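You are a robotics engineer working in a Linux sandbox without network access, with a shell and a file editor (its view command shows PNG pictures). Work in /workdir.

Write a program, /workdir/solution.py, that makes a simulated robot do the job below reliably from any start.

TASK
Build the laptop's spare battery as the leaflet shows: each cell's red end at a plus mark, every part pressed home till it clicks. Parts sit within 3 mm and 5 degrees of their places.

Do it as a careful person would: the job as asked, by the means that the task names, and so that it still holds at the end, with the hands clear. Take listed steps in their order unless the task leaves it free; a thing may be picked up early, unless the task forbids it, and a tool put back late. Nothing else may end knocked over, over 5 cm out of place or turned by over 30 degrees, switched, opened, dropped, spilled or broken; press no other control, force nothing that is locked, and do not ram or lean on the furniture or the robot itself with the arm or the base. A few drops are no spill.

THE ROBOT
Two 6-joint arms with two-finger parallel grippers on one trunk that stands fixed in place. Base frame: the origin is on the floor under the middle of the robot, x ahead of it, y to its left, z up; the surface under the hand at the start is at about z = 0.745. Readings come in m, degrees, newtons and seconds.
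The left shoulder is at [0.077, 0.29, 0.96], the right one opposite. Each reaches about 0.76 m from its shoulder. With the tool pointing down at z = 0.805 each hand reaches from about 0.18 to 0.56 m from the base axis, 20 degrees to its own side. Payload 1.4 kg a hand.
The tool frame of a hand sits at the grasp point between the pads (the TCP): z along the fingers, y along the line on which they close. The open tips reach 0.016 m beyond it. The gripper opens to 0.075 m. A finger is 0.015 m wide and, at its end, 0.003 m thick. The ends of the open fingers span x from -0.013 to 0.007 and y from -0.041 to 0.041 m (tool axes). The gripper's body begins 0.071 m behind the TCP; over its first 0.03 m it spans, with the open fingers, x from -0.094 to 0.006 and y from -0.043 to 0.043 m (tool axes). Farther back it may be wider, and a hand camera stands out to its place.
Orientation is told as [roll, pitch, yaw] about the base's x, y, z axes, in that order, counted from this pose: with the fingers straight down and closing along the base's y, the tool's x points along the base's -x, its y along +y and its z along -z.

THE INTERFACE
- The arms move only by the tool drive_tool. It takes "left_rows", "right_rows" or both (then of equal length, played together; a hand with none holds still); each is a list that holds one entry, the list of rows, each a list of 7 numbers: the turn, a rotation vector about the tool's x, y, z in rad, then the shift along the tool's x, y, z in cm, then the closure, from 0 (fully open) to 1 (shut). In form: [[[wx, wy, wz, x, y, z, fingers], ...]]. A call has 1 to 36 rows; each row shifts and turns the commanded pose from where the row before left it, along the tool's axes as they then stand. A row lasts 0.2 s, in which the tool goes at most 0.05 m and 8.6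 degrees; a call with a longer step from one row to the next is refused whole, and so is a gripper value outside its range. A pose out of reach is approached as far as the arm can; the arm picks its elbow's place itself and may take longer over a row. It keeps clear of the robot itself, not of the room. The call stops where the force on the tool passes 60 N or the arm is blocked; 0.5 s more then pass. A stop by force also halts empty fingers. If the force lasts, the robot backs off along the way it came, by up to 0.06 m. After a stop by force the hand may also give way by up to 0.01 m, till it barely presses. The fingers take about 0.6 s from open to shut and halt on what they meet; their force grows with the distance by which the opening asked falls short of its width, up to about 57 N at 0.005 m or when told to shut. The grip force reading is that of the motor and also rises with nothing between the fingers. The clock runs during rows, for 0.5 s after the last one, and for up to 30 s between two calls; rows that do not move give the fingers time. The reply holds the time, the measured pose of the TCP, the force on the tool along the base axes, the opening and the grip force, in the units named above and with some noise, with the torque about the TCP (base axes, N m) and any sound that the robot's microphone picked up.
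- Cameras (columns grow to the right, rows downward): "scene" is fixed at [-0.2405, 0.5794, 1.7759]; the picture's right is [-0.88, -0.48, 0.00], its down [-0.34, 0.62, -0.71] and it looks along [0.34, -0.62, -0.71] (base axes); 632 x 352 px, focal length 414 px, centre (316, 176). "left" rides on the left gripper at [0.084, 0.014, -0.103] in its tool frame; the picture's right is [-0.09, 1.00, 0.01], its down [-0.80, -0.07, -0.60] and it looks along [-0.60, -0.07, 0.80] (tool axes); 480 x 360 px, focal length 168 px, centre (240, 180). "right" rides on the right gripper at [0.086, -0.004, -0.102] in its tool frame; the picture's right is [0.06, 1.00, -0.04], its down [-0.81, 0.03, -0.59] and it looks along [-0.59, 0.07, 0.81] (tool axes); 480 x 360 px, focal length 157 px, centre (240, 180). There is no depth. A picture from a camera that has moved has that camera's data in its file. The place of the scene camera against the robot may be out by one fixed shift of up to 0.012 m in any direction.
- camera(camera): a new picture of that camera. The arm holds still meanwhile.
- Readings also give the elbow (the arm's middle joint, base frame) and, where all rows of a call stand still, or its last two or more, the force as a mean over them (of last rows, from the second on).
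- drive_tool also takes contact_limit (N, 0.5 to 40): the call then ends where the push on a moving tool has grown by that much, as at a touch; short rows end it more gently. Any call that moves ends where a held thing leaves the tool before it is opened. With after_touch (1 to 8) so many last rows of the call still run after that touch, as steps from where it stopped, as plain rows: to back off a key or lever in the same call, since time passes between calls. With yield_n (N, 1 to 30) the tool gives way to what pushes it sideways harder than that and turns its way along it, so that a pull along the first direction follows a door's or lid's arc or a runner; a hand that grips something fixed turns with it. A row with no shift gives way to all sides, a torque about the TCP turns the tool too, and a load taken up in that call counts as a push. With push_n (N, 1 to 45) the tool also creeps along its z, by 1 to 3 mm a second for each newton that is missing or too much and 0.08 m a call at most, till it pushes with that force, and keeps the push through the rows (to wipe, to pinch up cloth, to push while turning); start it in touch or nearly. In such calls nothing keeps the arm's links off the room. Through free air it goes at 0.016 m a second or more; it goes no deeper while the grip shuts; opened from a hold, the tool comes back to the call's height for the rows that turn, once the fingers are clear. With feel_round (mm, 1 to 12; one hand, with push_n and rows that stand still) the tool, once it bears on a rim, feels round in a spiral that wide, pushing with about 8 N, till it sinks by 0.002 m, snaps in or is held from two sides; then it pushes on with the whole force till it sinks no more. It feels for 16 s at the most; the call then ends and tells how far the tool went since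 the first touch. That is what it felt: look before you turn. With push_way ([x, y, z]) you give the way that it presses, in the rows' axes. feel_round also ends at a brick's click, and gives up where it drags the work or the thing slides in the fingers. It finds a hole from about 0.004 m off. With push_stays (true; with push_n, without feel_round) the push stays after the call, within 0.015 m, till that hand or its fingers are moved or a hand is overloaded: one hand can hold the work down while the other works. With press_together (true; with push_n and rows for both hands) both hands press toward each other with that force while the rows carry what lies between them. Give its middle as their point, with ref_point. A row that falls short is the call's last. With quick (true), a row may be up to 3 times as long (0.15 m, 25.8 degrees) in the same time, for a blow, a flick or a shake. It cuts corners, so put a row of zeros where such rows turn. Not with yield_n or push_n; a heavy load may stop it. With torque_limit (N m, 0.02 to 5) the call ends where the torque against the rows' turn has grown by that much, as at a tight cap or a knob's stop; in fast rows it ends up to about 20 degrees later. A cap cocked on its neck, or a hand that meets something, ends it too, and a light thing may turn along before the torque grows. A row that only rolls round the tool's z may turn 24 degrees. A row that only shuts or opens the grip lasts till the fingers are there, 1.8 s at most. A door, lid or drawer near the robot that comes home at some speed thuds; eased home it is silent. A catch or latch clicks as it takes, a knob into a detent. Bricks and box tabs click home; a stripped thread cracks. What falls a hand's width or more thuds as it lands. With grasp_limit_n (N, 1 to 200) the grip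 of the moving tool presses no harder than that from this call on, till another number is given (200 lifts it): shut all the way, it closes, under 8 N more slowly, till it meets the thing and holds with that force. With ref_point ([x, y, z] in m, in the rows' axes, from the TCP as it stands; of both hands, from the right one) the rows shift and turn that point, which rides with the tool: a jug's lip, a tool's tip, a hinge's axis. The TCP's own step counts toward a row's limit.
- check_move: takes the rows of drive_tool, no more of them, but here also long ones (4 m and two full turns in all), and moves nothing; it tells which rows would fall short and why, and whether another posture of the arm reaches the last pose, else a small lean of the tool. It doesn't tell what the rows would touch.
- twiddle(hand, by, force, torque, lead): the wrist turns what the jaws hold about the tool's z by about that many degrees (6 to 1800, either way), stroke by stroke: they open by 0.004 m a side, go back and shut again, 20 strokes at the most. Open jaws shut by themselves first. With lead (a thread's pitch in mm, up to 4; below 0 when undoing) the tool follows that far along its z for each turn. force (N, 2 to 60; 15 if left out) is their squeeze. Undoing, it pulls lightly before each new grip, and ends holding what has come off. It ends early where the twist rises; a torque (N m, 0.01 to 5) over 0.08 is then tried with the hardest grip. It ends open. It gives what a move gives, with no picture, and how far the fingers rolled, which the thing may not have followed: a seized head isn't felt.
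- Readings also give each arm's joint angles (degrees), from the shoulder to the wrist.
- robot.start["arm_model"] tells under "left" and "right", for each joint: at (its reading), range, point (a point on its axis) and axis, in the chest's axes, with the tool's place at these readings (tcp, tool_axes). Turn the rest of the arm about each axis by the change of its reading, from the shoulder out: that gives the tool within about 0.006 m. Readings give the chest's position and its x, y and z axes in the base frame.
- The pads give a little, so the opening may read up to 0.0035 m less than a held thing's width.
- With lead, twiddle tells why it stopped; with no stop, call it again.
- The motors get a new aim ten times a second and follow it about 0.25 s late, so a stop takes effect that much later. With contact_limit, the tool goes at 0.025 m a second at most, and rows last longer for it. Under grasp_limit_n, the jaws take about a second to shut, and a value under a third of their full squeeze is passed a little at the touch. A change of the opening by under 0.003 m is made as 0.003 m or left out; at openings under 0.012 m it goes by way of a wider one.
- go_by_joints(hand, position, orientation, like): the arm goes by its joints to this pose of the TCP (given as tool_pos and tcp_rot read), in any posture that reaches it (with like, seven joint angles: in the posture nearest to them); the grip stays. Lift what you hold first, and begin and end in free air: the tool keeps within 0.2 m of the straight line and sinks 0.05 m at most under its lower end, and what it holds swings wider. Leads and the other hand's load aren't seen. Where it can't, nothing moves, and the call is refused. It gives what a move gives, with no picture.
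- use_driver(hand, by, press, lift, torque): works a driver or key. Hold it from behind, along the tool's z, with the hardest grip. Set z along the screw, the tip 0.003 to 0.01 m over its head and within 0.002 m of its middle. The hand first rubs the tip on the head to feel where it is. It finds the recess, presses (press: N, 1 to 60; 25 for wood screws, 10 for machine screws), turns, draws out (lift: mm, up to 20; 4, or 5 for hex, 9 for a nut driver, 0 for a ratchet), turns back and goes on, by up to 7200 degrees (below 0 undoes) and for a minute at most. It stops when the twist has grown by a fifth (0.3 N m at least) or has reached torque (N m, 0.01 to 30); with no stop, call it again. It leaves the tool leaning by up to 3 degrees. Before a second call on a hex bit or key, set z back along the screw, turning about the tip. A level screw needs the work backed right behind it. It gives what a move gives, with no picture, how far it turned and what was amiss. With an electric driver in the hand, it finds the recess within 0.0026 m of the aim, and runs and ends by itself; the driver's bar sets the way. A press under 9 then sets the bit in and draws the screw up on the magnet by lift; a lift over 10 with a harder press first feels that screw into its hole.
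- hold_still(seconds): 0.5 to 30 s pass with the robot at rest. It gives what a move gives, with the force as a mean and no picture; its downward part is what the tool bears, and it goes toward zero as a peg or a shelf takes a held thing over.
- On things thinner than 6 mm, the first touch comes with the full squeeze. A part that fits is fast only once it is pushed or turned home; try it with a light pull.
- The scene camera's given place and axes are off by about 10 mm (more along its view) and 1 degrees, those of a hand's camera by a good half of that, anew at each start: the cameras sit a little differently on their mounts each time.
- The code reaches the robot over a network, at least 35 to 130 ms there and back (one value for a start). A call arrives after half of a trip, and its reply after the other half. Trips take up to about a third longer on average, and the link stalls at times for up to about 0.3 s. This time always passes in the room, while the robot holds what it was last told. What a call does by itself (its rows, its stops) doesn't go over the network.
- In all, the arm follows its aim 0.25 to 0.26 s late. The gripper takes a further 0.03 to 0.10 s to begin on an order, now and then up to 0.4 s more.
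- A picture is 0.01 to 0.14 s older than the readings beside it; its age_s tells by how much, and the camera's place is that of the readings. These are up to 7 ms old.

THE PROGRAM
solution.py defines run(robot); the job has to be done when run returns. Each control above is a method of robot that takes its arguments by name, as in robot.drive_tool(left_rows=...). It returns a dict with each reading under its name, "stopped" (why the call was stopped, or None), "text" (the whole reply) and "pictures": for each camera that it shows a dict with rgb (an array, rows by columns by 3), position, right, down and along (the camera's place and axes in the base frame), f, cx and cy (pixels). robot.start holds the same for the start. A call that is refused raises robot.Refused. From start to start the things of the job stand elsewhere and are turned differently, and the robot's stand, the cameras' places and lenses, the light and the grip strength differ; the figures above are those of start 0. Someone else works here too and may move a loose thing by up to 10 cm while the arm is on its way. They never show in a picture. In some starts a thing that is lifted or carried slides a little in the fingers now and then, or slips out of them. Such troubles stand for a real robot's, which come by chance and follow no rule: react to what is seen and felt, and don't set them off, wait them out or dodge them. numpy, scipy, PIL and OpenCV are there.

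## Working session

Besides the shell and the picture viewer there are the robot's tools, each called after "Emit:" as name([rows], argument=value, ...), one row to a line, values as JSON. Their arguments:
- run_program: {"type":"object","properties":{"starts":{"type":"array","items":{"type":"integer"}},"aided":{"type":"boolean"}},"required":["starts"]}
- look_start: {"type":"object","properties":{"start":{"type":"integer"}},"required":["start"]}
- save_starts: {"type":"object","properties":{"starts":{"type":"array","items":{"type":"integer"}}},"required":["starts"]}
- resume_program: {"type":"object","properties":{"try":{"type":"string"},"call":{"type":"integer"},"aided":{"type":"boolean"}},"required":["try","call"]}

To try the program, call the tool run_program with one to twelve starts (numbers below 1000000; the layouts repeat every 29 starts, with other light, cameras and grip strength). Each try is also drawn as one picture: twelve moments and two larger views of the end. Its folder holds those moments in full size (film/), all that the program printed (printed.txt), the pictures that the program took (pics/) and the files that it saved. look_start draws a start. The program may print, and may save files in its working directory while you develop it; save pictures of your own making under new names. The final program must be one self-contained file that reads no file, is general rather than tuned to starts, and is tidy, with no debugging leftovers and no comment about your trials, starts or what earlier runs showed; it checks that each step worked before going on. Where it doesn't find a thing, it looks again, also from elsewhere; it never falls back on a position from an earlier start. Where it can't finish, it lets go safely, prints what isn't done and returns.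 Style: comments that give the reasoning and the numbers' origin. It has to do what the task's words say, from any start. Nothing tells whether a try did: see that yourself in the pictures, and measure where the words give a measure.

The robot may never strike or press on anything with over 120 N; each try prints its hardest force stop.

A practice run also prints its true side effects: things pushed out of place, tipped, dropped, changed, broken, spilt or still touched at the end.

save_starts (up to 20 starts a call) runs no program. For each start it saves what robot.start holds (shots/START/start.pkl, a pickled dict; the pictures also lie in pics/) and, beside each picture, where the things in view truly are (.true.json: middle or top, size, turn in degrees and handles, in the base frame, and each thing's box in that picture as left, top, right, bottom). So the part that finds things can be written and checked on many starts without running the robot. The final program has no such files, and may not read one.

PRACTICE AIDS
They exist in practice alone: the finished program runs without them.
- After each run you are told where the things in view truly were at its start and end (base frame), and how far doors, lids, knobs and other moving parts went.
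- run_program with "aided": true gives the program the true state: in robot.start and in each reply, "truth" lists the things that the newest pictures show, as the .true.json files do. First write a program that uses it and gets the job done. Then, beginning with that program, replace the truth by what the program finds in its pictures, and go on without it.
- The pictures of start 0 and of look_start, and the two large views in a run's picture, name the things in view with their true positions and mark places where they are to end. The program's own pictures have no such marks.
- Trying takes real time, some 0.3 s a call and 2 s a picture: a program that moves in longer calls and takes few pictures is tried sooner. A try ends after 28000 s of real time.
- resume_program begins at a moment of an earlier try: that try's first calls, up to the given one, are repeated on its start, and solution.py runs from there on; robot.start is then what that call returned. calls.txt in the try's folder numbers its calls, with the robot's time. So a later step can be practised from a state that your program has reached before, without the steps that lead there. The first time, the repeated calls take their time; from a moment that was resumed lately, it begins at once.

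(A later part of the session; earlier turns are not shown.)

```bash
cd /workdir; sed -n 255,290p src/70_bench.py; sed -n 1,215p src/80_job.py
```

```text
            self.calibration.solve(2)
            views.append(view)
        self.measure_fingers(views)
        self.calibration.solve()
        kind = 'cell' if arm.sign > 0 else 'lid'
        views = [self.look_at(arm, target, .28, yaw) for target, yaw in self.lookouts(arm.sign)[::-1]]
        for view in views:
            self.census(view, kind)
        for view, thing in itertools.product(views, self.loose(kind)):
            self.sight(view, thing, 2, 4)
        self.calibration.solve(4)
        note(arm.side, arm.model.errors / np.r_[[DEG] * 3, [MM] * 3, [DEG] * 12], self.calibration.scale * 100, self.board / MM, self.shell.pose[2, 3] / MM)

    def read_plus_marks(self):
        """In each bay the plus mark is the redder one of the two."""
        spots = np.array([[(x + 24 * way, y, 2.4) for way in (1, -1)] for x, y in cell_bays()]) * self.unit
        redness = sum(np.log(view.colours(view.pixels(carry(thing.pose, spots))) + 15) @ KEYS[RED]
                      for view, thing, _, _ in self.calibration.sightings if thing.kind == 'shell')
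        note('plus', redness[:, 0] - redness[:, 1])
        self.plus_ends = np.where(redness[:, 0] > redness[:, 1], 1, -1)

    def survey(self):
        self.search('shell', self.jig[:3, 3])
        self.jig = self.shell.pose
        for arm in self.arms:
            self.calibrate(arm)
            self.jig = self.shell.pose
        self.read_plus_marks()
        for thing in self.things:
            thing.shape = self.shape_of(thing.kind)
        for kind in ('guard board', 'connector'):  # found now, so that nothing gets set down on them
            with contextlib.suppress(Trouble):
                self.search(kind)


# ---------------------------------------------------------------- the job

STEEPEST = 37  # degrees of tilt at which the gripper's body or its camera comes down to the tips' level
REGRIP = 7  # the cost of a stop on the board: as much as a tilt of 40 degrees

# Grips on each kind: the part's axis along which the fingers close and the side they come from, its width
# there, the height of the point between the pads and how far the tips reach beyond it (mm), and the tilts
# to choose from.  Only the first grip leaves the fingers room in the shell; the others serve on the board.
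SLIGHT_TILTS, ALL_TILTS = range(-30, 31, 10), np.arange(-15, 16) * 11.4
GRIPS = {'cell': [(Y, Z, 18.2, 0, 2.5, SLIGHT_TILTS)], 'lid': [(Y, Z, 55.3, 1, 4, SLIGHT_TILTS)],
         'guard board': [(Y, Z, 19.6, 2.5, 2.5, ALL_TILTS[9:-9]), (X, Z, 12, 3, 2.5, SLIGHT_TILTS),
                         (Y, Z, 40, -6.5, 4, ALL_TILTS[abs(ALL_TILTS) > 70])],
         'connector': [(Y, Z, 22, 5, 1.5, SLIGHT_TILTS), (Y, Z, 22, 2.5, 1.5, ALL_TILTS),
                       (X, Z, 14.3, 2.5, 1.5, ALL_TILTS), (Z, X, 17.7, 1.5, 1.5, SLIGHT_TILTS)]}
# Heights over its seat (mm) at which each kind rests on the shell's rim and on its catch, and the
# degrees by which it is dipped lengthwise and crosswise.  The lid goes round the rim, not into it.
POCKETS = {'cell': (13.5, 6, (7, 0, 0)), 'guard board': (5.3, 1, (12, 5, 0)),
           'connector': (8.5, 6, (0, 10, 0)), 'lid': (5.7, 1, (-1, -4, 0))}
CATCH = {kind: catch for kind, (_, catch, _) in POCKETS.items()}


class Grip:
    def __init__(self, arm, axis, up, width, height, depth, tilt, fits_shell=True):
        self.arm, self.width, self.fits_shell = arm, width, fits_shell
        upright = frame(np.c_[np.cross(up, axis), axis, -up], height * up)
        self.tool = upright @ turn(tilt * DEG * Y) @ shift((depth - TIP) * Z)  # in the part's frame

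    def tool_at(self, pose, roll=0):
        """The tool's pose on a part at that pose, with the hand leaning sideways by `roll` degrees."""
        return turned(pose, roll * DEG * np.cross((pose @ self.tool)[:3, 1], -Z)) @ self.tool


class Tuck:
    """A way into a pocket: one corner is dipped in and drawn against the walls, which lines the part up."""

    def __init__(self, thing, seat, way, roll):
        rim, self.catch, dips = POCKETS[thing.kind]
        drops = np.abs(dips) * DEG * thing.shape.high / MM
        self.clear = rim + drops.sum()  # the low corner is level with the rim
        self.dipped = self.clear - min(4.5, *2 * drops[drops > 0])  # no deeper than with a high edge on the rim
        self.seat, self.way = seat, np.array(way)
        self.roll = turn((roll * X + 2.5 * Y * (thing.kind == 'connector')) * DEG)  # its foot has to miss the sill
        self.lean, self.foot = np.cross(Z, self.way * dips) * DEG, Z * thing.shape.low[2]

    def pose(self, height, along=0, leaning=1):
        """The part's pose in the shell's frame: `height` mm over its seat and `along` mm beyond the walls."""
        foot = shift((self.way * along + Z * height) * MM + self.foot)
        return self.seat @ foot @ turn(self.lean * leaning) @ shift(-self.foot) @ self.roll


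def tilt_of(tool):
    """Degrees by which the tool is pitched from the vertical about the line on which it closes."""
    return np.arctan2(tool[2, 0], -tool[2, 2]) / DEG


def weakness(arm, tool):
    """The cost of a posture in which the arm can't press with 50 N; catches take up to 38 N."""
    return max(0, 50 - arm.model.hardest_push(tool)) / 3


def release_pose(thing, spot, hold):
    """The tool's pose for setting a thing down, and by how many degrees the thing has to tip over from there."""
    tool = spot @ inverse(hold)
    excess = tilt_of(tool) - np.clip(tilt_of(tool), 2 - STEEPEST, STEEPEST - 2)
    pose = turned(spot, -excess * DEG * tool[:3, 1])
    lowest = [carry(each, thing.shape.points)[:, 2].min() for each in (spot, pose)]
    return shift(Z * (lowest[0] - lowest[1])) @ pose @ inverse(hold), abs(excess)


class Job(Bench):
    """Chooses grips, and carries each part from where it lies into its seat."""

    def __init__(self, robot):
        super().__init__(robot)
        self.failed_grips, self.last_grip = [], 0  # by their numbers; after a failure another grip is preferred

    def seats(self):
        """The kinds and their seats in the shell, in the leaflet's order."""
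        seats = [('cell', (x, y, 11.5), way) for (x, y), way in zip(cell_bays(), self.plus_ends)]
        seats += [('guard board', (95.8, 0, 13), 1), ('connector', (115.2, 0, 11.2), 1), ('lid', (0, 0, 14), 1)]
        return [(kind, frame(np.diag([way, way, 1]), np.multiply(at, self.unit))) for kind, at, way in seats]

    # ---- planning

    def grips(self, thing):
        return [Grip(arm, axis * way, up, *np.multiply(sizes, self.unit), tilt, number == 0)
                for number, (axis, up, *sizes, tilts) in enumerate(GRIPS[thing.kind])
                for arm, way, tilt in itertools.product(self.arms, (1, -1), tilts)]

    def clearance(self, thing, tool, opening):
        """Millimetres from the hand to the nearest other thing."""
        points = carry(tool, hand_points(opening))
        return min((shape.distance(carry(inverse(pose), points)) / MM for shape, pose in self.others(thing)
                    if apart(pose, tool) < shape.high[0] + .16), default=99)

    def effort(self, thing, grip, tool):
        """The cost of having the tool there: upright, well within reach and with room round the fingers is best."""
        if abs(tilt_of(tool)) > STEEPEST or abs(tool[2, 1]) > .4:
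            return np.inf
        opening = grip.width + 5 * MM
        if any(self.room(grip.arm, raised(tool, height), opening) < 0 for height in (0, 50)):
            return np.inf
        clear = self.clearance(thing, tool, opening - MM)
        if clear < -1:
            return np.inf
        cramped = 1 / (clear + 2) + 1 / grip.arm.model.margin(tool) + 3 / (grip.arm.body_gap(tool, opening) + 1)
        return (tilt_of(tool) / 15)**2 + 10 * abs(tool[2, 1]) + 10 * cramped

    def best_roll(self, thing, grip, pose):
        """(cost, roll) of the grip on the thing at that pose, with the least sideways lean that works.

        A cell that slips out of a leaning hand is sent rolling, so a detour is better than that.
        """
        for roll in (0, 10, -10, 20, -20) if grip.width < .03 else (0, 6, -6):  # or the lower tip meets the board
            cost = self.effort(thing, grip, grip.tool_at(pose, roll))
            if cost < np.inf:
                return cost + 1.5 * abs(roll) * (thing.kind == 'cell'), roll
        return np.inf, 0

    def free_places(self, thing):
        """Places for setting a thing down, on the bare strip of the board between the jig and the robot."""
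        places = [np.r_[carry(self.jig, (x, y, 0))[:2], self.board]
                  for y in (-.105, -.14) for x in (0, .08, -.07, .16, .24)]
        taken = self.others(thing) + [(thing.shape, spot) for spot in self.blocked]
        gaps = [min(shape.distance(carry(inverse(pose), [place + 10 * MM * Z])) for shape, pose in taken)
                for place in places]
        return [place for place, gap in zip(places, gaps) if gap > min(.055, max(gaps) - MM)]

    def spots(self, thing, up):
        for place, yaw in itertools.product(self.free_places(thing)[:5], range(0, 360, 30)):
            spot = thing.resting(up, place, heading(self.jig[:3, 0]) + yaw * DEG)
            points = carry(spot, thing.shape.points[::5])
            if all(shape.distance(carry(inverse(pose), points)) > 12 * MM for shape, pose in self.others(thing)):
                yield spot

    def release_effort(self, thing, grip, spot):
        most = {'guard board': 36, 'connector': 24}.get(thing.kind, 0)  # they fall back from 54 and 39 degrees
        if abs(tilt_of(spot @ grip.tool)) > STEEPEST - 2 + most:
            return np.inf
        tool, tipping = release_pose(thing, spot, inverse(grip.tool))
        return self.effort(thing, grip, tool) + tipping / 10

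    def best_tuck(self, thing, grip, seat):
        """(cost, the tucks that work).  The shell's connector end is open, so parts are drawn against the other."""
        if not grip.fits_shell:
            return np.inf, []
        ways = {'cell': (X, -X), 'lid': (X + Y, X - Y)}.get(thing.kind, (Y - X, -X - Y))
        drift = step_between(self.jig, self.shell.pose)[3:]  # a draw drags the shell a little: best back to its place
        for roll in (0, 10, -10) if thing.kind == 'cell' else (0,):
            costs = {}
            for tuck in (Tuck(thing, seat, way, roll) for way in ways):
                tools = [self.shell.pose @ tuck.pose(tuck.catch, 0, leaning) @ grip.tool for leaning in (0, 1)]
                costs[tuck] = .75 * sum(self.effort(thing, grip, tool) for tool in tools) + drift @ tuck.way / .01
                costs[tuck] += (thing.kind != 'cell') * weakness(grip.arm, tools[0])
            if min(costs.values()) < np.inf:
                break
        return min(costs.values()), [tuck for tuck in sorted(costs, key=costs.get) if costs[tuck] < np.inf]

    def plan(self, thing, seat):
        """The first move of the cheapest way to the seat: (grip, roll in picking, tuck, spot on the board or None).

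        A thing goes by way of the board when it has to be turned over, turned round or handed on.
        """
        grips = self.grips(thing)
        picks, rolls = zip(*[self.best_roll(thing, grip, thing.pose) for grip in grips])
        puts, tucks = zip(*[self.best_tuck(thing, grip, seat) for grip in grips])
        picks = picks + 2 * np.bincount(self.failed_grips, minlength=len(grips))
        onward = np.array(puts)  # the cost of all that follows each grip
        if min(picks + onward) > min(picks) + min(puts) + REGRIP:
            ups = [up for n, up in enumerate(UPS[thing.kind]) if n < 2 or up @ thing.pose[2, :3] > .9]
            spots = [spot for up in ups for spot in self.spots(thing, up)]
            downs = np.array([[self.release_effort(thing, grip, spot) for spot in spots] for grip in grips])
            again = np.array([[self.effort(thing, grip, spot @ grip.tool) for spot in spots] for grip in grips])
            for _ in range(3):
                by_spot = downs + REGRIP + (again + onward[:, None]).min(0)
                onward = np.minimum(puts, by_spot.min(1, initial=np.inf))
        best = self.last_grip = np.argmin(picks + onward)
        note('PLAN', thing.kind, picks[best], onward[best], grips[best].arm.side, grips[best].tool[:3, 1], tilt_of(grips[best].tool_at(thing.pose)), rolls[best], onward[best] < puts[best])
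        if picks[best] + onward[best] == np.inf:
            for other in self.loose(thing.kind):  # what seems to be in the way may have been moved since
                self.forget(other)
            raise Trouble(f'no hand can take the {thing.kind} where it lies')
        spot = spots[by_spot[best].argmin()] if onward[best] < puts[best] else None
        return grips[best], rolls[best], tucks[best], spot

    def handiest(self, things, seat):
        """Of several like things, the one that goes into the seat most easily."""
        grips = self.grips(things[0])
        puts = np.array([self.best_tuck(things[0], grip, seat)[0] for grip in grips])
        picks = [[self.best_roll(thing, grip, thing.pose)[0] for grip in grips] for thing in things]
        return things[(picks + np.minimum(puts, puts.min() + 1.5 * REGRIP)).min(1).argmin()]

    # ---- handling

    def confirm(self, view, thing, degrees=.3, millimetres=.6):
        """Like watch, but a thing that has gone is forgotten, so that it will be searched for."""
        if not self.watch(view, thing, degrees, millimetres) and not self.watch(view, thing, 4, 5):
            self.forget(thing)
            raise Trouble(f'the {thing.kind} is not where it was')

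    def forget(self, thing):
        self.things = [other for other in self.things if other is not thing]
        self.lost[thing.kind] = thing

    def watch_held(self, arm):
        """Measure how the thing sits in the fingers: as before, unless a slide or a swing explains it much better."""
        view, thing = arm.look(), arm.held
        swing = 7 if thing.kind in ('cell', 'lid') else 3  # short parts offer little lever for that
        merits = {}
        for degrees, millimetres, handicap in ((.2, .2, 0), (.5, (1, .5, 4), .15), ((1, swing, 1), (3, .5, 3), .3)):
            fit = self.match(view, thing, thing.cov + doubt(thing.pose, degrees, millimetres, view.tool))
            merits[fit] = fit.share - handicap
        fit = max(merits, key=merits.get)
        note(' held', view.n, *[each.share for each in merits], list(merits).index(fit), step_between(thing.pose, fit.pose) / U)
        if fit.share > .45:  # glare can hide most of the outline
```

```bash
cd /workdir; grep -n "" runs/047_start77/log.txt | cut -c1-190 | sed -n '/=====/,$p' | grep -v "^.*  z" | tail -n +75 | head -110
```

```text
215: census 272 cell 0.86 0.01 [295.2 -13.  754.9]
216: census 272 cell 0.96 0.75 [365.6 294.9 755. ]
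217: census 272 cell 0.67 0.01 [366.  293.5 754.3]
218: census 272 cell 0.95 0.83 [259.8 306.4 753.2]
219: census 272 cell 0.62 -0.01 [261.1 309.  753.5]
220: census 272 cell 0.32 0.01 [252.3 299.9 761.8]
221: census 272 cell 0.78 0.82 [258.8 299.2 758.6]
222:PLAN cell 0.76 3.25 right [0. 1. 0.] -0.76 0 False
223: watch 275 cell 0.96 0.92 [ 0.  -0.8 -0.7  0.2 -0.4 -0.3]
224: watch 278 cell 0.94 0.93 [ 0.  -0.4 -0.1  0.1 -0.3 -0.8]
226: grip 17.0 17.79 [-0.1 -0.3  0.  -0.8  0.   0.3]
227: held 285 0.8 0.82 0.81 0 [ 0.   0.8  0.3 -0.1  0.1  0. ]
228: held 288 0.85 0.85 0.84 0 [ 0.   0.   0.2 -0.1  0.   0.2]
229: watch 288 shell 0.58 0.07 [-0.1 -1.9 -1.9  1.4 -0.8  0.7]
230: held 291 0.91 0.91 0.89 0 [0.  0.  0.  0.  0.  0.1]
231: watch 291 shell 0.48 0.05 [-0.1 -0.1  0.   0.5 -0.1  0.5]
232: watch 291 shell 0.5 0.04 [-0.6 -0.7  0.3  1.7  0.3  2. ]
233:TROUBLE 291 the shell is not where it was
234: census 313 shell 0.32 0.07 [391.4 -62.1 763.8]
235: census 313 shell 0.54 0.11 [395.8 -78.5 750.2]
236: census 313 shell 0.25 0.09 [ 398.7 -119.4  735.9]
237: census 313 shell 0.21 -0.04 [ 393.8 -119.8  760.8]
238: census 313 shell 0.36 0.28 [394.6  20.4 765.9]
239: census 313 shell 0.31 -0.1 [396.2  16.9 760.6]
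240: census 313 shell 0.27 0.0 [ 431.9 -438.3  750.4]
241: census 313 shell 0.22 0.08 [ 430.8 -438.4  748.5]
242: census 315 shell 0.46 -0.08 [402.7 -78.2 738.5]
243: census 315 shell 0.66 0.5 [397.9 -92.  746.4]
244: census 315 shell 0.46 0.02 [399.6 -25.7 750.6]
245: census 315 shell 0.77 0.17 [400.  -25.  747.9]
246: census 315 shell 0.47 0.4 [406.8  29.5 741.6]
247: census 315 shell 0.57 -0.05 [404.5  30.9 746.9]
248: census 315 shell 0.76 0.0 [ 432.7 -438.2  750.7]
249: census 315 shell 0.28 0.41 [ 434.3 -435.5  756. ]
250: census 317 cell 0.95 0.84 [287.5 -87.4 759.9]
251: census 317 cell 0.84 -0.0 [288.7 -84.6 755. ]
252: census 317 cell 0.95 0.84 [260.  308.9 752.7]
253: census 317 cell 0.53 -0.0 [261.1 310.2 753.4]
254: census 317 cell 0.46 0.72 [359.  296.7 754.4]
255: census 317 cell 0.19 -0.16 [364.3 297.  758.2]
256:PLAN cell 1.24 3.84 right [0. 1. 0.] -10.48 0 False
257: watch 320 cell 0.95 0.91 [ 0.  -0.5 -1.3 -1.  -1.1 -1.2]
258: watch 323 cell 0.88 0.91 [0.  0.4 0.1 0.6 1.5 0.3]
260: grip 16.6 17.79 [ 0.2  0.1  0.   0.1 -0.5 -0.3]
261: held 333 0.75 0.78 0.77 0 [ 0.   0.1 -0.2 -0.5  0.1 -0.3]
262: held 336 0.82 0.82 0.81 0 [ 0.  -0.2  0.1  0.2  0.  -0.1]
263: watch 336 shell 0.55 0.11 [-0.2 -0.8 -1.1  0.5 -1.8  1.6]
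264: held 339 0.8 0.8 0.81 0 [ 0.  -0.1  0.   0.1  0.   0. ]
265: watch 339 shell 0.55 0.07 [-0.3  0.   0.1  0.2 -0.2  0.6]
266: watch 339 shell 0.57 0.07 [-0.7  0.   0.2  0.1 -0.2  0.7]
267:  over [1. 0. 0.] [ 0.3  7.   0.3 -2.1  0.5 20.9] TRUE [0.6 0.6 0.3] yaw 1 tilt 46 sh 760 0
268:  dip 12.89 [-2.  -0.4 12.8] [-2.2 -0.1  1.5] TRUE [0.6 0.6 0.3] yaw 1 tilt 46 sh 760 0
269:  drawn [ 0.2  0.4 12.7] [ 2.  -1.3  1.7] TRUE [0.6 0.6 0.3] yaw 1 tilt 46 sh 760 0
270:  low [ 0.3  0.6 13.7] [-0.8 -1.4 10.1] TRUE [0.6 0.6 0.3] yaw 1 tilt 46 sh 760 0
271:  level [-0.5 -0.4 -0.5 -1.3  0.5 14.5] [-0.6  0.4  4.9] TRUE [0.6 0.6 0.3] yaw 1 tilt 46 sh 760 0
272: held 367 0.85 0.85 0.86 0 [ 0.  -0.1  0.   0.1  0.  -0.1]
273: watch 367 shell 0.42 -0.01 [ 0.  -0.1  0.   0.6 -0.4  0.7]
274: watch 367 shell 0.41 -0.01 [ 0.1 -0.1  0.   1.3 -0.2  1.3]
275:TROUBLE 367 the shell is not where it was
276: census 389 shell 0.31 -0.12 [387.4 -85.3 770.8]
277: census 389 shell 0.73 0.58 [394.7 -93.9 750.8]
278: census 389 shell 0.35 -0.12 [391.6 -24.2 767.8]
279: census 389 shell 0.75 0.15 [398.6 -26.4 749.8]
280: census 389 shell 0.3 0.39 [396.7  28.2 761.6]
281: census 389 shell 0.32 -0.02 [399.1  38.4 755.7]
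282: census 389 shell 0 0.0 [ 436.6 -437.2  747.8]
283: census 389 shell 0.47 0.18 [ 432.9 -438.6  748. ]
284: census 391 cell 0.99 0.84 [293.4 -16.2 759. ]
285: census 391 cell 0.85 0.0 [294.6 -13.2 754.7]
286: census 391 cell 0.96 0.74 [365.9 295.8 755.1]
287: census 391 cell 0.71 0.0 [366.3 294.3 754.1]
288: census 391 cell 0.93 0.83 [259.9 306.5 753.4]
289: census 391 cell 0.62 -0.01 [261.3 308.3 754. ]
290:PLAN cell 1.2 4.29 right [0. 1. 0.] 9.19 0 False
291: watch 394 cell 0.97 0.92 [ 0.  -0.7 -0.7 -1.   0.4  0.6]
292: watch 397 cell 0.96 0.93 [ 0.  -0.2  0.   0.5 -0.3 -0.5]
294: grip 17.0 17.79 [ 0.   0.2  0.   1.3 -0.2  1.7]
295: held 405 0.89 0.91 0.9 0 [ 0.   1.2  0.4 -0.9  0.1  0. ]
296: held 408 0.93 0.92 0.91 0 [ 0.   0.5  0.1 -0.3  0.   0.5]
297: watch 408 shell 0.48 0.1 [ 0.7 -0.1 -0.3  0.4  0.9 -0.9]
298: watch 408 shell 0.54 0.07 [ 2.1 -0.4 -0.3 -0.5  0.9 -1.5]
299:TROUBLE 408 the shell is not where it was
300:Stopped: the shell is not where it was.  Not fitted: cell, cell, cell, cell, guard board, connector, lid
301:cpu 92 call 429 t 602
```

```bash
cd /workdir; grep -n "" runs/047_start77/log.txt | cut -c1-190 | sed -n '1,215p' | grep -v "^.*  z" | grep -v "census.* cell" 
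```

```text
1: census 3 shell 0.65 -0.15 [390.7 -35.8 735.5]
2: census 3 shell 0.66 -0.18 [390.7 -21.9 738.3]
3: census 3 shell 0.71 -0.09 [392.4  13.6 737. ]
4: census 3 shell 0.64 -0.09 [392.3  15.6 738.2]
5: census 3 shell 0.51 0.57 [388.3 -83.5 741.7]
6: census 3 shell 0.7 0.65 [389.1 -74.1 736.1]
7: census 3 shell 0.2 0.07 [328.9  25.9 756.7]
8: census 3 shell 0.2 0.01 [334.   23.8 754.1]
9: sight 5 shell 0.68 0.64
10: sight 7 shell 0.63 0.58
11: sight 9 shell 0.57 0.33
12: sight 12 shell 0.59 0.56
13: sight 14 shell 0.66 0.74
14: sight 16 shell 0.73 0.81
15: sight 19 shell 0.66 0.8
16: sight 25 shell 0.67 0.61
17: sight 29 shell 0.66 0.82
18:fingers 0.71 [ 0.   0.4 -0.4]
53: sight 31 cell 0.95 0.0
54: sight 31 cell 0 0
55: sight 31 cell 0.94 0.86
56: sight 31 cell 0.98 0.9
57: sight 31 cell 0.95 0.82
58: sight 31 cell 0 0
59: sight 33 cell 0.97 0.85
60: sight 33 cell 0.99 0.9
61: sight 33 cell 0.94 0.86
62: sight 33 cell 0.99 0.88
63: sight 33 cell 1.0 0.86
64: sight 33 cell 0.99 0.88
65: sight 35 cell 0.98 0.88
66: sight 35 cell 0.73 0.85
67: sight 35 cell 0.89 0.9
68: sight 35 cell 0.99 0.82
69: sight 35 cell 0 0
70: sight 35 cell 0 0
71: sight 37 cell 0.92 0.37
72: sight 37 cell 0.73 0.85
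73: sight 37 cell 0.82 0.88
74: sight 37 cell 1.0 0.79
75: sight 37 cell 1.0 0.89
76: sight 37 cell 0.99 0.89
77:left [ 0.1  0.  -0.1 -1.1 -4.6 -8.   0.  -0.4 -0.1 -3.8  0.5  0.1  1.1 -0.1  5.7  9.2  4.4 -0.1] 98.02 748.44 752.07
78: sight 40 shell 0.6 0.5
79: sight 42 shell 0.65 0.72
80: sight 44 shell 0.64 0.74
81: sight 46 shell 0.59 0.77
82: sight 48 shell 0.68 0.59
83: sight 50 shell 0.54 -0.01
84: census 50 shell 0.27 -0.02 [ 399.9 -163.9  744.2]
85: census 50 shell 0.28 0.0 [ 395.6 -171.6  767.5]
86: census 50 shell 0.37 0.07 [392.5 -94.5 753.8]
87: census 50 shell 0.53 -0.01 [394.2 -93.5 747.9]
88: census 50 shell 0.46 -0.15 [399.3  89.7 742.5]
89: census 50 shell 0.47 0.0 [399.1 102.7 754.6]
90: census 50 shell 0.46 -0.09 [397.2 -27.6 747.6]
91: census 50 shell 0.77 0.09 [397.4 -27.9 748.1]
92: sight 52 shell 0.78 0.61
93: sight 54 shell 0.62 0.25
94: sight 56 shell 0.66 0.1
95:fingers 0.7 [ 0.1  0.6 -1.4]
96: census 58 lid 0.8 -0.11 [ 412.4 -229.6  753.8]
97: census 58 lid 0.68 -0.04 [ 413.8 -235.7  752.6]
98: census 58 lid 0.96 0.89 [ 419.  -288.3  757. ]
99: census 58 lid 0.77 -0.18 [ 420.9 -289.7  753.4]
100: census 58 lid 0.07 0.19 [180.6  38.  754.8]
101: census 58 lid 0.09 0.0 [179.5  37.8 753.9]
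102: census 58 lid 0.28 -0.02 [370.4 -89.5 756.5]
103: census 58 lid 0.31 0.0 [370.2 -88.1 757.7]
104: census 60 lid 0.35 0.58 [ 436.3 -408.1  751.5]
105: census 60 lid 0.26 -0.03 [ 435.5 -409.1  754.8]
106: census 60 lid 0.23 0.13 [ 345.9 -538.3  756.6]
107: census 60 lid 0.18 0.05 [ 351.4 -536.3  754.7]
108: census 60 lid 0.1 0.07 [ 303.1 -440.3  756.1]
109: census 60 lid 0.09 -0.02 [ 292.2 -444.7  758.5]
110: census 60 lid 0.37 0.11 [ 188.9 -504.9  755.7]
111: census 60 lid 0.33 0.08 [ 186.1 -503.7  757.9]
112: census 62 lid 0.83 -0.05 [ 410.8 -228.6  755.3]
113: census 62 lid 0.7 -0.05 [ 412.9 -239.2  752.7]
114: census 62 lid 0.97 0.88 [ 418.9 -287.2  755.7]
115: census 62 lid 0.75 -0.09 [ 419.2 -287.9  754.9]
116: census 62 lid 0.14 0.0 [ 371.8 -153.6  754.6]
117: census 62 lid 0.12 -0.0 [ 369.8 -150.2  756.3]
118: census 62 lid 0.31 -0.05 [385.5 -29.8 754.7]
119: census 62 lid 0.41 0.0 [386.4 -31.4 755.9]
120: census 64 lid 0.97 0.87 [ 419.6 -288.5  755.4]
121: census 64 lid 0.81 -0.1 [ 420.2 -289.2  754.6]
122: census 64 lid 0.77 -0.09 [ 412.2 -229.9  754.2]
123: census 64 lid 0.64 -0.11 [ 413.8 -233.8  752.9]
124: census 64 lid 0.24 -0.07 [360.4 -69.2 754.9]
125: census 64 lid 0.19 0.0 [363.1 -62.  760.5]
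126: census 64 lid 0.8 0.03 [395.5 -14.9 753.1]
127: census 64 lid 0.81 0.0 [396.8 -15.4 750.8]
128: sight 58 lid 0.96 0.89
129: sight 60 lid 0.93 0.92
130: sight 62 lid 0.97 0.88
131: sight 64 lid 0.96 0.87
132:right [-0.3  0.  -0.1 -2.6 -2.8 11.6 -0.8  0.  -0.1 -0.3  2.2  1.6  1.2  0.   9.8  9.   3.9 -0.1] 97.76 747.83 749.74
133:plus [10.  12.7 -0.1  9.1 12.6 -2.7]
134: identify 68 guard board [15.4  8.1  8.1  8. ] [0. 0. 1.] [ 360.3 -311.3  756.7]
135: identify 70 guard board [31.3 16.6 16.6 16.1] [0. 0. 1.] [ 360.  -311.4  756.9]
136: identify 74 connector [17.5 14.7 13.8 13. ] [1. 0. 0.] [ 203.5 -280.9  759.5]
137: identify 77 connector [35.4 28.1 25.2 21.3] [1. 0. 0.] [ 203.5 -281.1  758.2]
138:===== cell call 77 t 0
139:PLAN cell 0.6 3.77 left [0. 1. 0.] -0.01 0 False
140: watch 81 cell 0.89 0.89 [ 0.  -0.1 -0.1  0.9  0.1 -1.1]
141: watch 84 cell 0.91 0.83 [ 0.  -0.4  0.2  0.4  0.1 -0.6]
143: grip 23.7 17.79 [0.1 0.1 0.  0.5 0.2 1.6]
144: grip 17.0 17.79 [ 0.   0.2 -0.2  0.8  0.2 -1.5]
145: held 98 0.96 0.96 0.96 0 [ 0.  -0.2 -0.1  0.  -0.1  0. ]
146: held 102 0.88 0.88 0.9 0 [ 0.   0.4  0.  -0.7  0.   0.6]
147: watch 102 shell 0.84 0.69 [ 0.1 -0.3  0.   0.4  0.7  0. ]
148: held 105 0.89 0.88 0.88 0 [ 0.   0.3  0.1 -0.3  0.   0.4]
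149: watch 105 shell 0.81 0.65 [ 0.   0.   0.  -0.1 -0.3  0. ]
150:  over [-1.  0.  0.] [ 0.  -7.1 -0.1  2.3 -0.1 22.1] TRUE [70.6 -0.8 23.3] yaw 0 tilt 7 sh 760 0
151:  dip 12.89 [ 2.5  1.1 11.9] [-2.9  1.7  0. ] TRUE [70.5  1.2 14.3] yaw 0 tilt 7 sh 760 0
152:  drawn [-1.8  0.4  7.6] [ 1.1 -2.2 -0.5] TRUE [66.6  0.   9.3] yaw 0 tilt 8 sh 760 0
153:  low [-1.9  0.8  4.2] [-0.1 -0.3  4.2] TRUE [66.6  0.   6.3] yaw 0 tilt 1 sh 760 0
154:  level [ 0.3  0.4 -0.1 -0.7  0.2  3.8] [ 0.6 -0.4  3.9] TRUE [66.6  0.   6.3] yaw 0 tilt 0 sh 760 0
155:PRESS 1.31 left -0.62 0
156: watch 137 shell 0.74 0.76 [ 0.   0.  -0.1 -0.4  0.  -0.1]
157: watch 137 cell 1.0 0.91 [ 0.1  1.   0.1 -0.7 -0.2 -1.3]
158:  lies cell [ 0.1  1.   0.1 -0.7 -0.2  4.7] TRUE [66.6  0.   6.3] yaw 0 tilt 6 sh 760 0
159:  touch -0.0 [ 0.   0.2  0.  -0.5  0.2 -5. ] TRUE [66.6  0.   6.3] yaw 0 tilt 2 sh 760 0
160:   [148] ['heard: snap']
161:  push 12 [-1.2  0.8  9.7] TRUE [66.6  0.   0.3] yaw 0 tilt 1 sh 760 0
162: watch 153 shell 0.7 0.74 [-0.2 -0.1  0.1 -0.1  0.  -0.1]
163:===== cell call 153 t 0
164:PLAN cell 2.26 6.18 left [0. 1. 0.] -19.75 0 False
165: watch 156 cell 0.95 0.86 [ 0.   0.8  0.5  0.2 -2.  -1. ]
166: watch 159 cell 0.85 0.84 [ 0.  -0.2 -0.1 -0.3 -0.1 -0.6]
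168: grip 17.0 17.79 [-0.1  0.1  0.   1.2  0.4  2.4]
169: held 167 0.82 0.82 0.83 0 [ 0.  -0.9  0.1  0.  -0.3  0. ]
170: held 171 0.64 0.63 0.65 0 [ 0.  -0.1  0.   0.   0.2  0. ]
171: watch 171 shell 0.83 0.88 [-0.2  0.   0.1  0.6  0.1  0.2]
172: held 174 0.7 0.69 0.7 0 [0. 0. 0. 0. 0. 0.]
173: watch 174 shell 0.82 0.89 [-0.1  0.   0.1 -0.2  0.4 -0.3]
174:  over [1. 0. 0.] [ 0.2  7.1  0.1 -1.5  0.5 20.2] TRUE [-1.1  0.   0.3] yaw 0 tilt 1 sh 760 0
175:  dip 12.89 [-2.  -0.6 11.5] [-1.8  1.9 -0.6] TRUE [-1.1  0.   0.3] yaw 0 tilt 1 sh 760 0
176:  drawn [ 0.3  0.1 10.5] [-2.6  4.6 -0.1] TRUE [-1.1  0.   0.3] yaw 0 tilt 1 sh 760 0
177:  low [ 0.5 -2.1  7.3] [-1.7  2.3  5. ] TRUE [-1.1  0.   0.3] yaw 0 tilt 1 sh 760 0
178:  level [-0.2  0.2  0.3 -1.5 -1.3  6.9] [-1.6  0.2  5.5] TRUE [-1.1  0.   0.3] yaw 0 tilt 1 sh 760 0
179:PRESS 2.94 right 0.71 0
180: watch 204 shell 0.62 0.24 [ 0.2  0.4 -0.1 -0.4 -0.5  0.2]
181: watch 204 cell 0.99 0.89 [-0.2  0.6  0.9  0.4 -0.2  3.3]
182:  lies cell [-0.2  0.6  0.9  0.4 -0.2  9.3] TRUE [-1.1  0.   0.3] yaw 0 tilt 1 sh 760 0
183:  touch -0.0 [ 0.3 -0.2  0.   0.2 -0.9 -3.8] TRUE [-0.1  0.1  0.3] yaw 0 tilt 1 sh 760 0
184:   [220] ['heard: snap']
185:  push 12 [ 0.4 -0.2  9.4] TRUE [-0.1  0.1  0.3] yaw 0 tilt 1 sh 760 0
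186: watch 225 shell 0.71 0.6 [ 0.3  0.3  0.  -0.2 -0.3  0.3]
187:===== cell call 225 t 0
188:PLAN cell 3.13 5.5 right [0. 1. 0.] -19.96 0 False
189: watch 228 cell 0.89 0.87 [ 0.  -1.1 -0.1 -1.2  0.7  2.5]
190: watch 231 cell 0.89 0.88 [ 0.   0.2  0.1 -0.6 -0.3  0.7]
192: grip 17.0 17.79 [-0.1  0.   0.1  2.3  0.6  3.2]
193: held 241 0.71 0.72 0.71 0 [ 0.   0.1 -0.4 -0.9  0.3 -0.5]
194: held 244 0.73 0.73 0.72 0 [ 0.  -0.1  0.1  0.1  0.   0. ]
195: watch 244 shell 0.45 0.03 [ 0.   0.1 -0.1  0.9  1.  -0.5]
196: watch 244 shell 0.49 0.02 [ 0.   0.4 -0.1 -0.2  0.8 -1.4]
197:TROUBLE 244 the shell is not where it was
198: census 268 shell 0.33 0.08 [394.7 -58.5 754.4]
199: census 268 shell 0.44 0.29 [402.4 -73.  734.3]
200: census 268 shell 0.24 0.08 [ 402.2 -116.2  731.9]
201: census 268 shell 0.2 -0.05 [ 404.9 -113.6  734.4]
202: census 268 shell 0.32 0.35 [397.3  29.4 759.6]
203: census 268 shell 0.46 -0.06 [400.7  35.5 754.2]
204: census 268 shell 0 0.0 [ 438.4 -436.3  747.8]
205: census 268 shell 0.34 -0.06 [ 436.5 -436.6  746.2]
206: census 270 shell 0.41 0.11 [ 401.  -102.6  739.6]
207: census 270 shell 0.71 0.53 [396.9 -92.6 748.3]
208: census 270 shell 0.5 0.5 [404.4 -38.4 739.2]
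209: census 270 shell 0.78 0.16 [400.1 -24.8 747.7]
210: census 270 shell 0.23 0.0 [ 428.5 -443.6  756.4]
211: census 270 shell 0.21 0.06 [ 430.3 -439.6  751.6]
212: census 270 shell 0.45 0.41 [405.9  29.4 743. ]
213: census 270 shell 0.5 0.02 [399.9  35.3 756. ]
```

```bash
cd /workdir; RAW=1 python3 -m dev.show 047_start77 3,16 2 2>&1 | tail -3; cat dev/show.py | head -40; grep -h "^plus" runs/04[3-7]_*/log.txt | cut -c1-80 | head -70
```

```text
"""python3 -m dev.show RUN  n1,n2..|all [zoom] [crop]  -> v/a.png overlays of the last fits on each picture"""
import os;os.environ['OPENBLAS_NUM_THREADS']='1'
import sys,pickle,glob,types
from dev.lib import *
from dev.mont import mont
np.set_printoptions(suppress=True,linewidth=200,precision=2)
def load(run):
    global RUN;RUN=run
    return pickle.load(open(sorted(glob.glob(f'runs/{run}/log.pkl'))[-1],'rb'))
_K={k:(lambda s:s.high-s.low)(Shape(f())) for k,f in SOLIDS.items()}
def kind_of(size):
    k=min(_K,key=lambda k:norm(_K[k]-size));return k if norm(_K[k]-size)<.004 else 'shell' if size[0]>.2 else None
def calls(L): return [e for e in L if e[0] not in('view','fit')]
class Fake:
    def __init__(s,start): s.start=start
def views(L,job=None):
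    job=job or (Job(Fake(L[0][2])) if len(L[0][2].get('pictures',()))==3 else restore(glob.glob(f'runs/{RUN}/state*.pkl')[0]));C=calls(L);out={}
    for e in L:
        if e[0]=='view':
            d=e[1];arm=job.arms[d['side']=='right'];arm.joints,arm.play,arm.opening=d['joints'],d['play'],d['opening'];arm.model.errors=d['errors'].copy()
            v=View(arm,C[d['n']][2]['pictures'][d['side']]);v.n=d['n'];v.truth=C[d['n']][2].get('truth');out[v.n]=v
    return job,out
def shape_at(kd,n,scale):
    S=[k for k in sorted(int(f.split('state')[1][:-4]) for f in glob.glob(f'runs/{RUN}/state*.pkl')) if k<=n]
    return restore(f'runs/{RUN}/state{S[-1]}.pkl').shape_of(kd) if S and kd=='shell' else Shape(SOLIDS[kd](),scale)
def overlay(v,items,k=2,box=None):
    x0,y0,x1,y1=box or (0,0,480,270)
    im=cv2.resize(np.clip(v.rgb,0,255).astype('u1')[y0:y1,x0:x1],None,fx=k,fy=k,interpolation=cv2.INTER_CUBIC)
    for j,(sh,pose) in enumerate(items):
        o=Outline(v,sh,pose,items[:j]+items[j+1:])
        for x,y in (o.pixels-(x0,y0)+.5)*k-.5: cv2.circle(im,(int(round(x)),int(round(y))),0 if k<5 else 1,[(0,255,255),(255,255,0),(0,255,0)][j%3],-1)
    cv2.putText(im,str(getattr(v,'n','')),(3,16),0,.6,(255,255,255),2)
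    return im
if __name__=='__main__':
    os.system('rm -f v/a.png');L=load(sys.argv[1]);job,V=views(L);k=float(sys.argv[3]) if len(sys.argv)>3 else 1
    ns=list(V) if sys.argv[2]=='all' else [n for n in V if any(int(a.split('-')[0])<=n<=int(a.split('-')[-1]) for a in sys.argv[2].split(','))]
    ims=[]
    for n in ns:
        v=V[n];it={}
        for e in L:
plus [10.1 11.6 12.4 11.2 12.9 12.6]
plus [12.4 15.6 15.5 12.4 15.3 16.1]
plus [10.2 11.6 11.6 10.2 12.1 12.1]
plus [ 8.9 10.9 10.2  7.7 11.2  9.8]
plus [14.1 17.  15.3 13.  16.5 17. ]
plus [11.5 13.  12.7 11.6 12.6 14.2]
plus [11.7 13.8 13.7 11.4 14.1 14.1]
plus [ 9.  11.1 12.   8.6 11.3 12.3]
plus [10.6 12.2 13.2  9.9 12.6 13.6]
plus [12.8 15.1 14.4 12.4 15.6 15.4]
plus [10.2 12.6 11.7  9.1 12.  12.4]
plus [13.6 14.5 14.5 12.8 15.4 15.4]
plus [ 9.4 11.   9.4  8.9 10.2  9.8]
plus [ 9.1 11.4 10.1  9.2 12.7 11.2]
plus [11.1 13.2 13.3 10.4 12.9 13.7]
plus [ 9.8 11.9 12.5  8.5 12.1 12.6]
plus [ 9.4 12.4 11.3  9.4 11.7 12.2]
plus [10.1 12.5 12.3  9.6 11.9 13. ]
plus [10.4 11.6 11.1  9.4 11.9 13.1]
plus [10.1 13.2 11.3  8.3 11.9 11. ]
plus [ 9.8 11.3 11.4  9.8 11.4 11.4]
plus [10.2 11.7 10.6  9.5 12.1 11.5]
plus [ 8.9 10.3  9.4  8.1 11.1 10. ]
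plus [ 9.9 12.2 12.2 10.5 12.4 12.8]
plus [ 9.7 10.9  9.5  9.  10.4 10.2]
plus [10.3 12.5 12.4  9.4 12.  12.7]
plus [ 9.3 12.9 12.4  9.5 12.6 12.9]
plus [ 9.9 11.3 11.4  9.6 12.1 12.4]
plus [ 9.4 12.3 11.8  9.8 11.9 12.5]
plus [ 7.7 10.7 10.1  8.7 10.3 11.7]
plus [10.1 12.5 12.6  9.2 12.8 13.2]
plus [10.  12.7 -0.1  9.1 12.6 -2.7]
plus [ 9.6 11.7  9.9  9.4 11.8 10.9]
plus [ 9.3 11.6 11.3  8.4 11.8 12.2]
plus [ 8.4 10.3  9.4  8.5 10.  10.1]
plus [ 9.  10.3 10.4  8.7 11.5 11. ]
```

View /workdir/v/a.png

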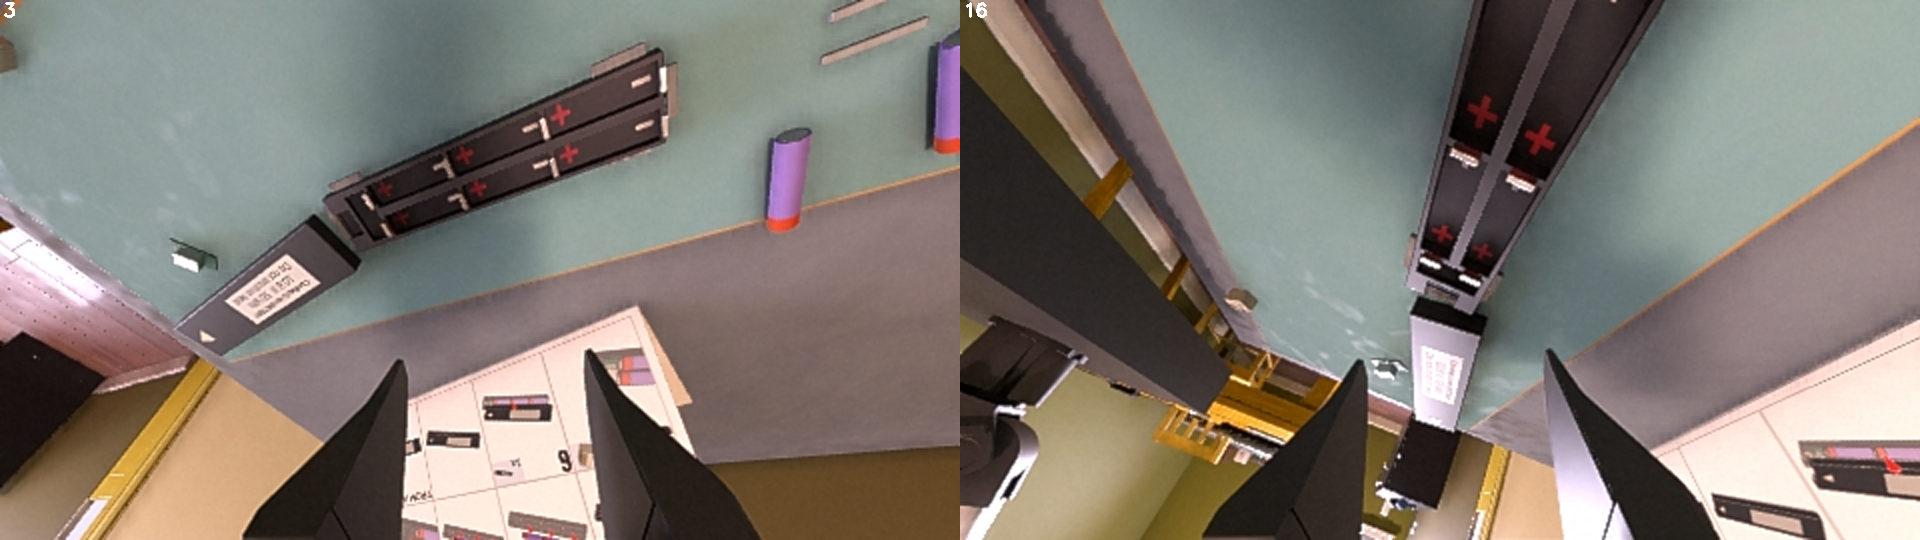

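```bash
cd /workdir; cat src/60_find.py
```

```text
# ---------------------------------------------------------------- finding things

SOLIDS = {'shell': shell_solids, 'cell': cell_solids, 'guard board': guard_solids,
          'connector': connector_solids, 'lid': lid_solids}


# The marks that tell which way round each kind lies, and the material that they are on.
MARKS = {'shell': (RED, BLACK), 'cell': (RED, PURPLE), 'guard board': (GOLD, GREEN),
         'connector': (SLOT, CREAM), 'lid': (WHITE, BLACK)}
# The directions in each part that can point up when it lies at rest; on its side, the guard
# board leans on the edge of its can.
UPS = {'cell': [Z], 'lid': [Z], 'connector': [Z, X, -X, Y, -Y, -Z],
       'guard board': [Z, .974 * X - .225 * Z, -.974 * X - .225 * Z, -Z]}


class Thing:
    """A part of the kit, with its believed pose and the doubt about that."""

    def __init__(self, kind, shape, pose, cov=None):
        self.kind, self.shape, self.pose = kind, shape, pose
        self.cov = doubt(pose, (1, 1, 3), 3) if cov is None else cov

    def resting(self, up, place, yaw):
        """Its pose when it lies on a level surface at the place, with that direction up."""
        side = X if abs(up[1]) > .5 else Y
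        pose = turn(yaw * Z) @ frame([np.cross(side, up), side, up], 0)
        return shift(place - Z * carry(pose, self.shape.points)[:, 2].min()) @ pose


def features(view):
    """Per pixel: log green, log red, how purple, red and green it is, and 1 where no finger hides it."""
    logs = np.log(view.rgb + 8)
    red, green, blue = (logs - .5 * np.median(logs[::4, ::4], (0, 1))).transpose(2, 0, 1)  # halves the colour cast
    hues = [5 * (np.minimum(red, blue) - green - .05), 3 * (red - np.maximum(green, blue) - .4),
            1.5 * (green - np.maximum(red, blue))]
    free = np.ones(view.rgb.shape[:2], 'f4')
    for _, corners, _ in view.fingers.solids:
        cv2.fillConvexPoly(free, cv2.convexHull(view.pixels(carry(view.tool, corners)).astype('i4')), 0)
    free[int(view.pixels(carry(view.tool, -.04 * Z))[1]):] = 0
    free = cv2.erode(free, np.ones((7, 7)))
    return np.dstack([green, red, *np.clip(hues, 0, 1), free]).astype('f4') * free[..., None]


LIGHT, WARM, PURPLISH, REDDISH, GREENISH = range(5)


def shell_likeness(mean):
    body = mean(LIGHT, (-120, 120), (-22, 22))
    sides = np.minimum(mean(LIGHT, (-120, 120), (30, 46)), mean(LIGHT, (-120, 120), (-46, -30)))
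    ends = np.fmin(mean(LIGHT, (132, 150), (-22, 22)), mean(LIGHT, (-150, -132), (-22, 22)))
    return .7 * sides + .3 * ends - body + sum(mean(hue, (-120, 120), (-22, 22)) for hue in (REDDISH, PURPLISH))


def lid_likeness(mean):
    label, plain = mean(WARM, (-84, 24), (-16, 16)), mean(WARM, (32, 96), (-24, 24))
    rims = np.fmax(mean(WARM, (-84, 24), (20, 26)), mean(WARM, (-84, 24), (-26, -20)))
    sides = np.fmin(mean(LIGHT, (32, 120), (38, 50)), mean(LIGHT, (32, 120), (-50, -38)))
    dark = np.fmax(np.maximum(plain, rims), mean(WARM, (-122, -92), (-24, 24)))
    return label - dark + .5 * (sides - mean(LIGHT, (32, 96), (-24, 24)))


def cell_likeness(mean):
    body = np.minimum(mean(PURPLISH, (-30, -5), (-7, 7)), mean(PURPLISH, (-5, 20), (-7, 7)))
    beside = mean(PURPLISH, (-30, 20), (12, 16)) + mean(PURPLISH, (-30, 20), (-16, -12))
    return body * (.4 + .6 * mean(REDDISH, (24, 32), (-6, 6))) - .15 * beside


def contrasts(mean, feature, half, away):
    """By how much a small square exceeds each of four patches round it."""
    near = -half, half
    around = [mean(feature, *box) for far in (about(away, 4), about(-away, 4)) for box in ((near, far), (far, near))]
    return mean(feature, near, near) - around


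def guard_likeness(mean):
    return np.fmin.reduce(contrasts(mean, GREENISH, 3, 19))


def connector_likeness(mean):
    """On all sides it is brighter and redder than the board.  Far brighter counts no more: that is white on black."""
    warm, light = (contrasts(mean, feature, 7, 24) for feature in (WARM, LIGHT))
    return np.tanh(6 * np.fmin.reduce(warm)) * np.nansum(1 + np.tanh(4 * (warm - light)), 0)


# For each kind: its likeness in a top view, the least that counts, mm to a pixel, the headings
# tried, and the height over the board (mm) at which its look is sharpest.
LOOKS = {'shell': (shell_likeness, .15, 4, range(0, 180, 4), 9),
         'lid': (lid_likeness, .3, 3, range(0, 360, 5), 18),
         'cell': (cell_likeness, .2, 2.5, range(0, 360, 10), 10),
         'guard board': (guard_likeness, .1, 2, (0,), 2),
         'connector': (connector_likeness, 1, 2, (0,), 10)}


def sweep(view, kind, board, scale):
    """Likely places of a kind of thing in a top view of the picture, the best first, as level poses."""
    likeness, least, pixel, headings, height = LOOKS[kind]
    image, found = features(view), []
    line = np.arange(-.36, .36, pixel * MM * scale, dtype='f4')
    grid = np.dstack([*np.meshgrid(line, line), np.zeros((len(line),) * 2, 'f4')])
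    ahead = view.camera[:3, 3] + .15 * view.camera[:3, 2]
    for angle in headings:
        plane = shift([*ahead[:2], board + height * MM * scale]) @ turn(angle * DEG * Z)
        pixels = view.pixels(carry(plane, grid))
        top = np.dstack([view.colours(pixels, half) for half in np.split(image, 2, 2)]) * view.inside(pixels)[..., None]

        def mean(feature, xs, ys):
            """The feature's mean over a rectangle (mm) laid at each spot; NaN if it's mostly unseen."""
            size = [max(1, round((b - a) / pixel)) | 1 for a, b in (xs, ys)]
            total, seen = cv2.blur(top[..., feature], size), cv2.blur(top[..., 5], size)
            middle = [-round(sum(span) / 2 / pixel) for span in (ys, xs)]
            return np.roll(total / np.where(seen > .5, seen, np.nan), middle, (0, 1))

        score = np.nan_to_num(likeness(mean))
        for spot in np.argwhere((score > least) & (score == cv2.dilate(score, np.ones((7, 7))))):
            found.append((score[tuple(spot)], plane @ shift(grid[tuple(spot)])))
    places = []
    for _, pose in sorted(found, key=lambda item: -item[0])[:400]:
        if all(apart(pose, other) > (.05 if kind in ('shell', 'lid') else .016) for other in places):
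            places.append(pose)
    return places
```

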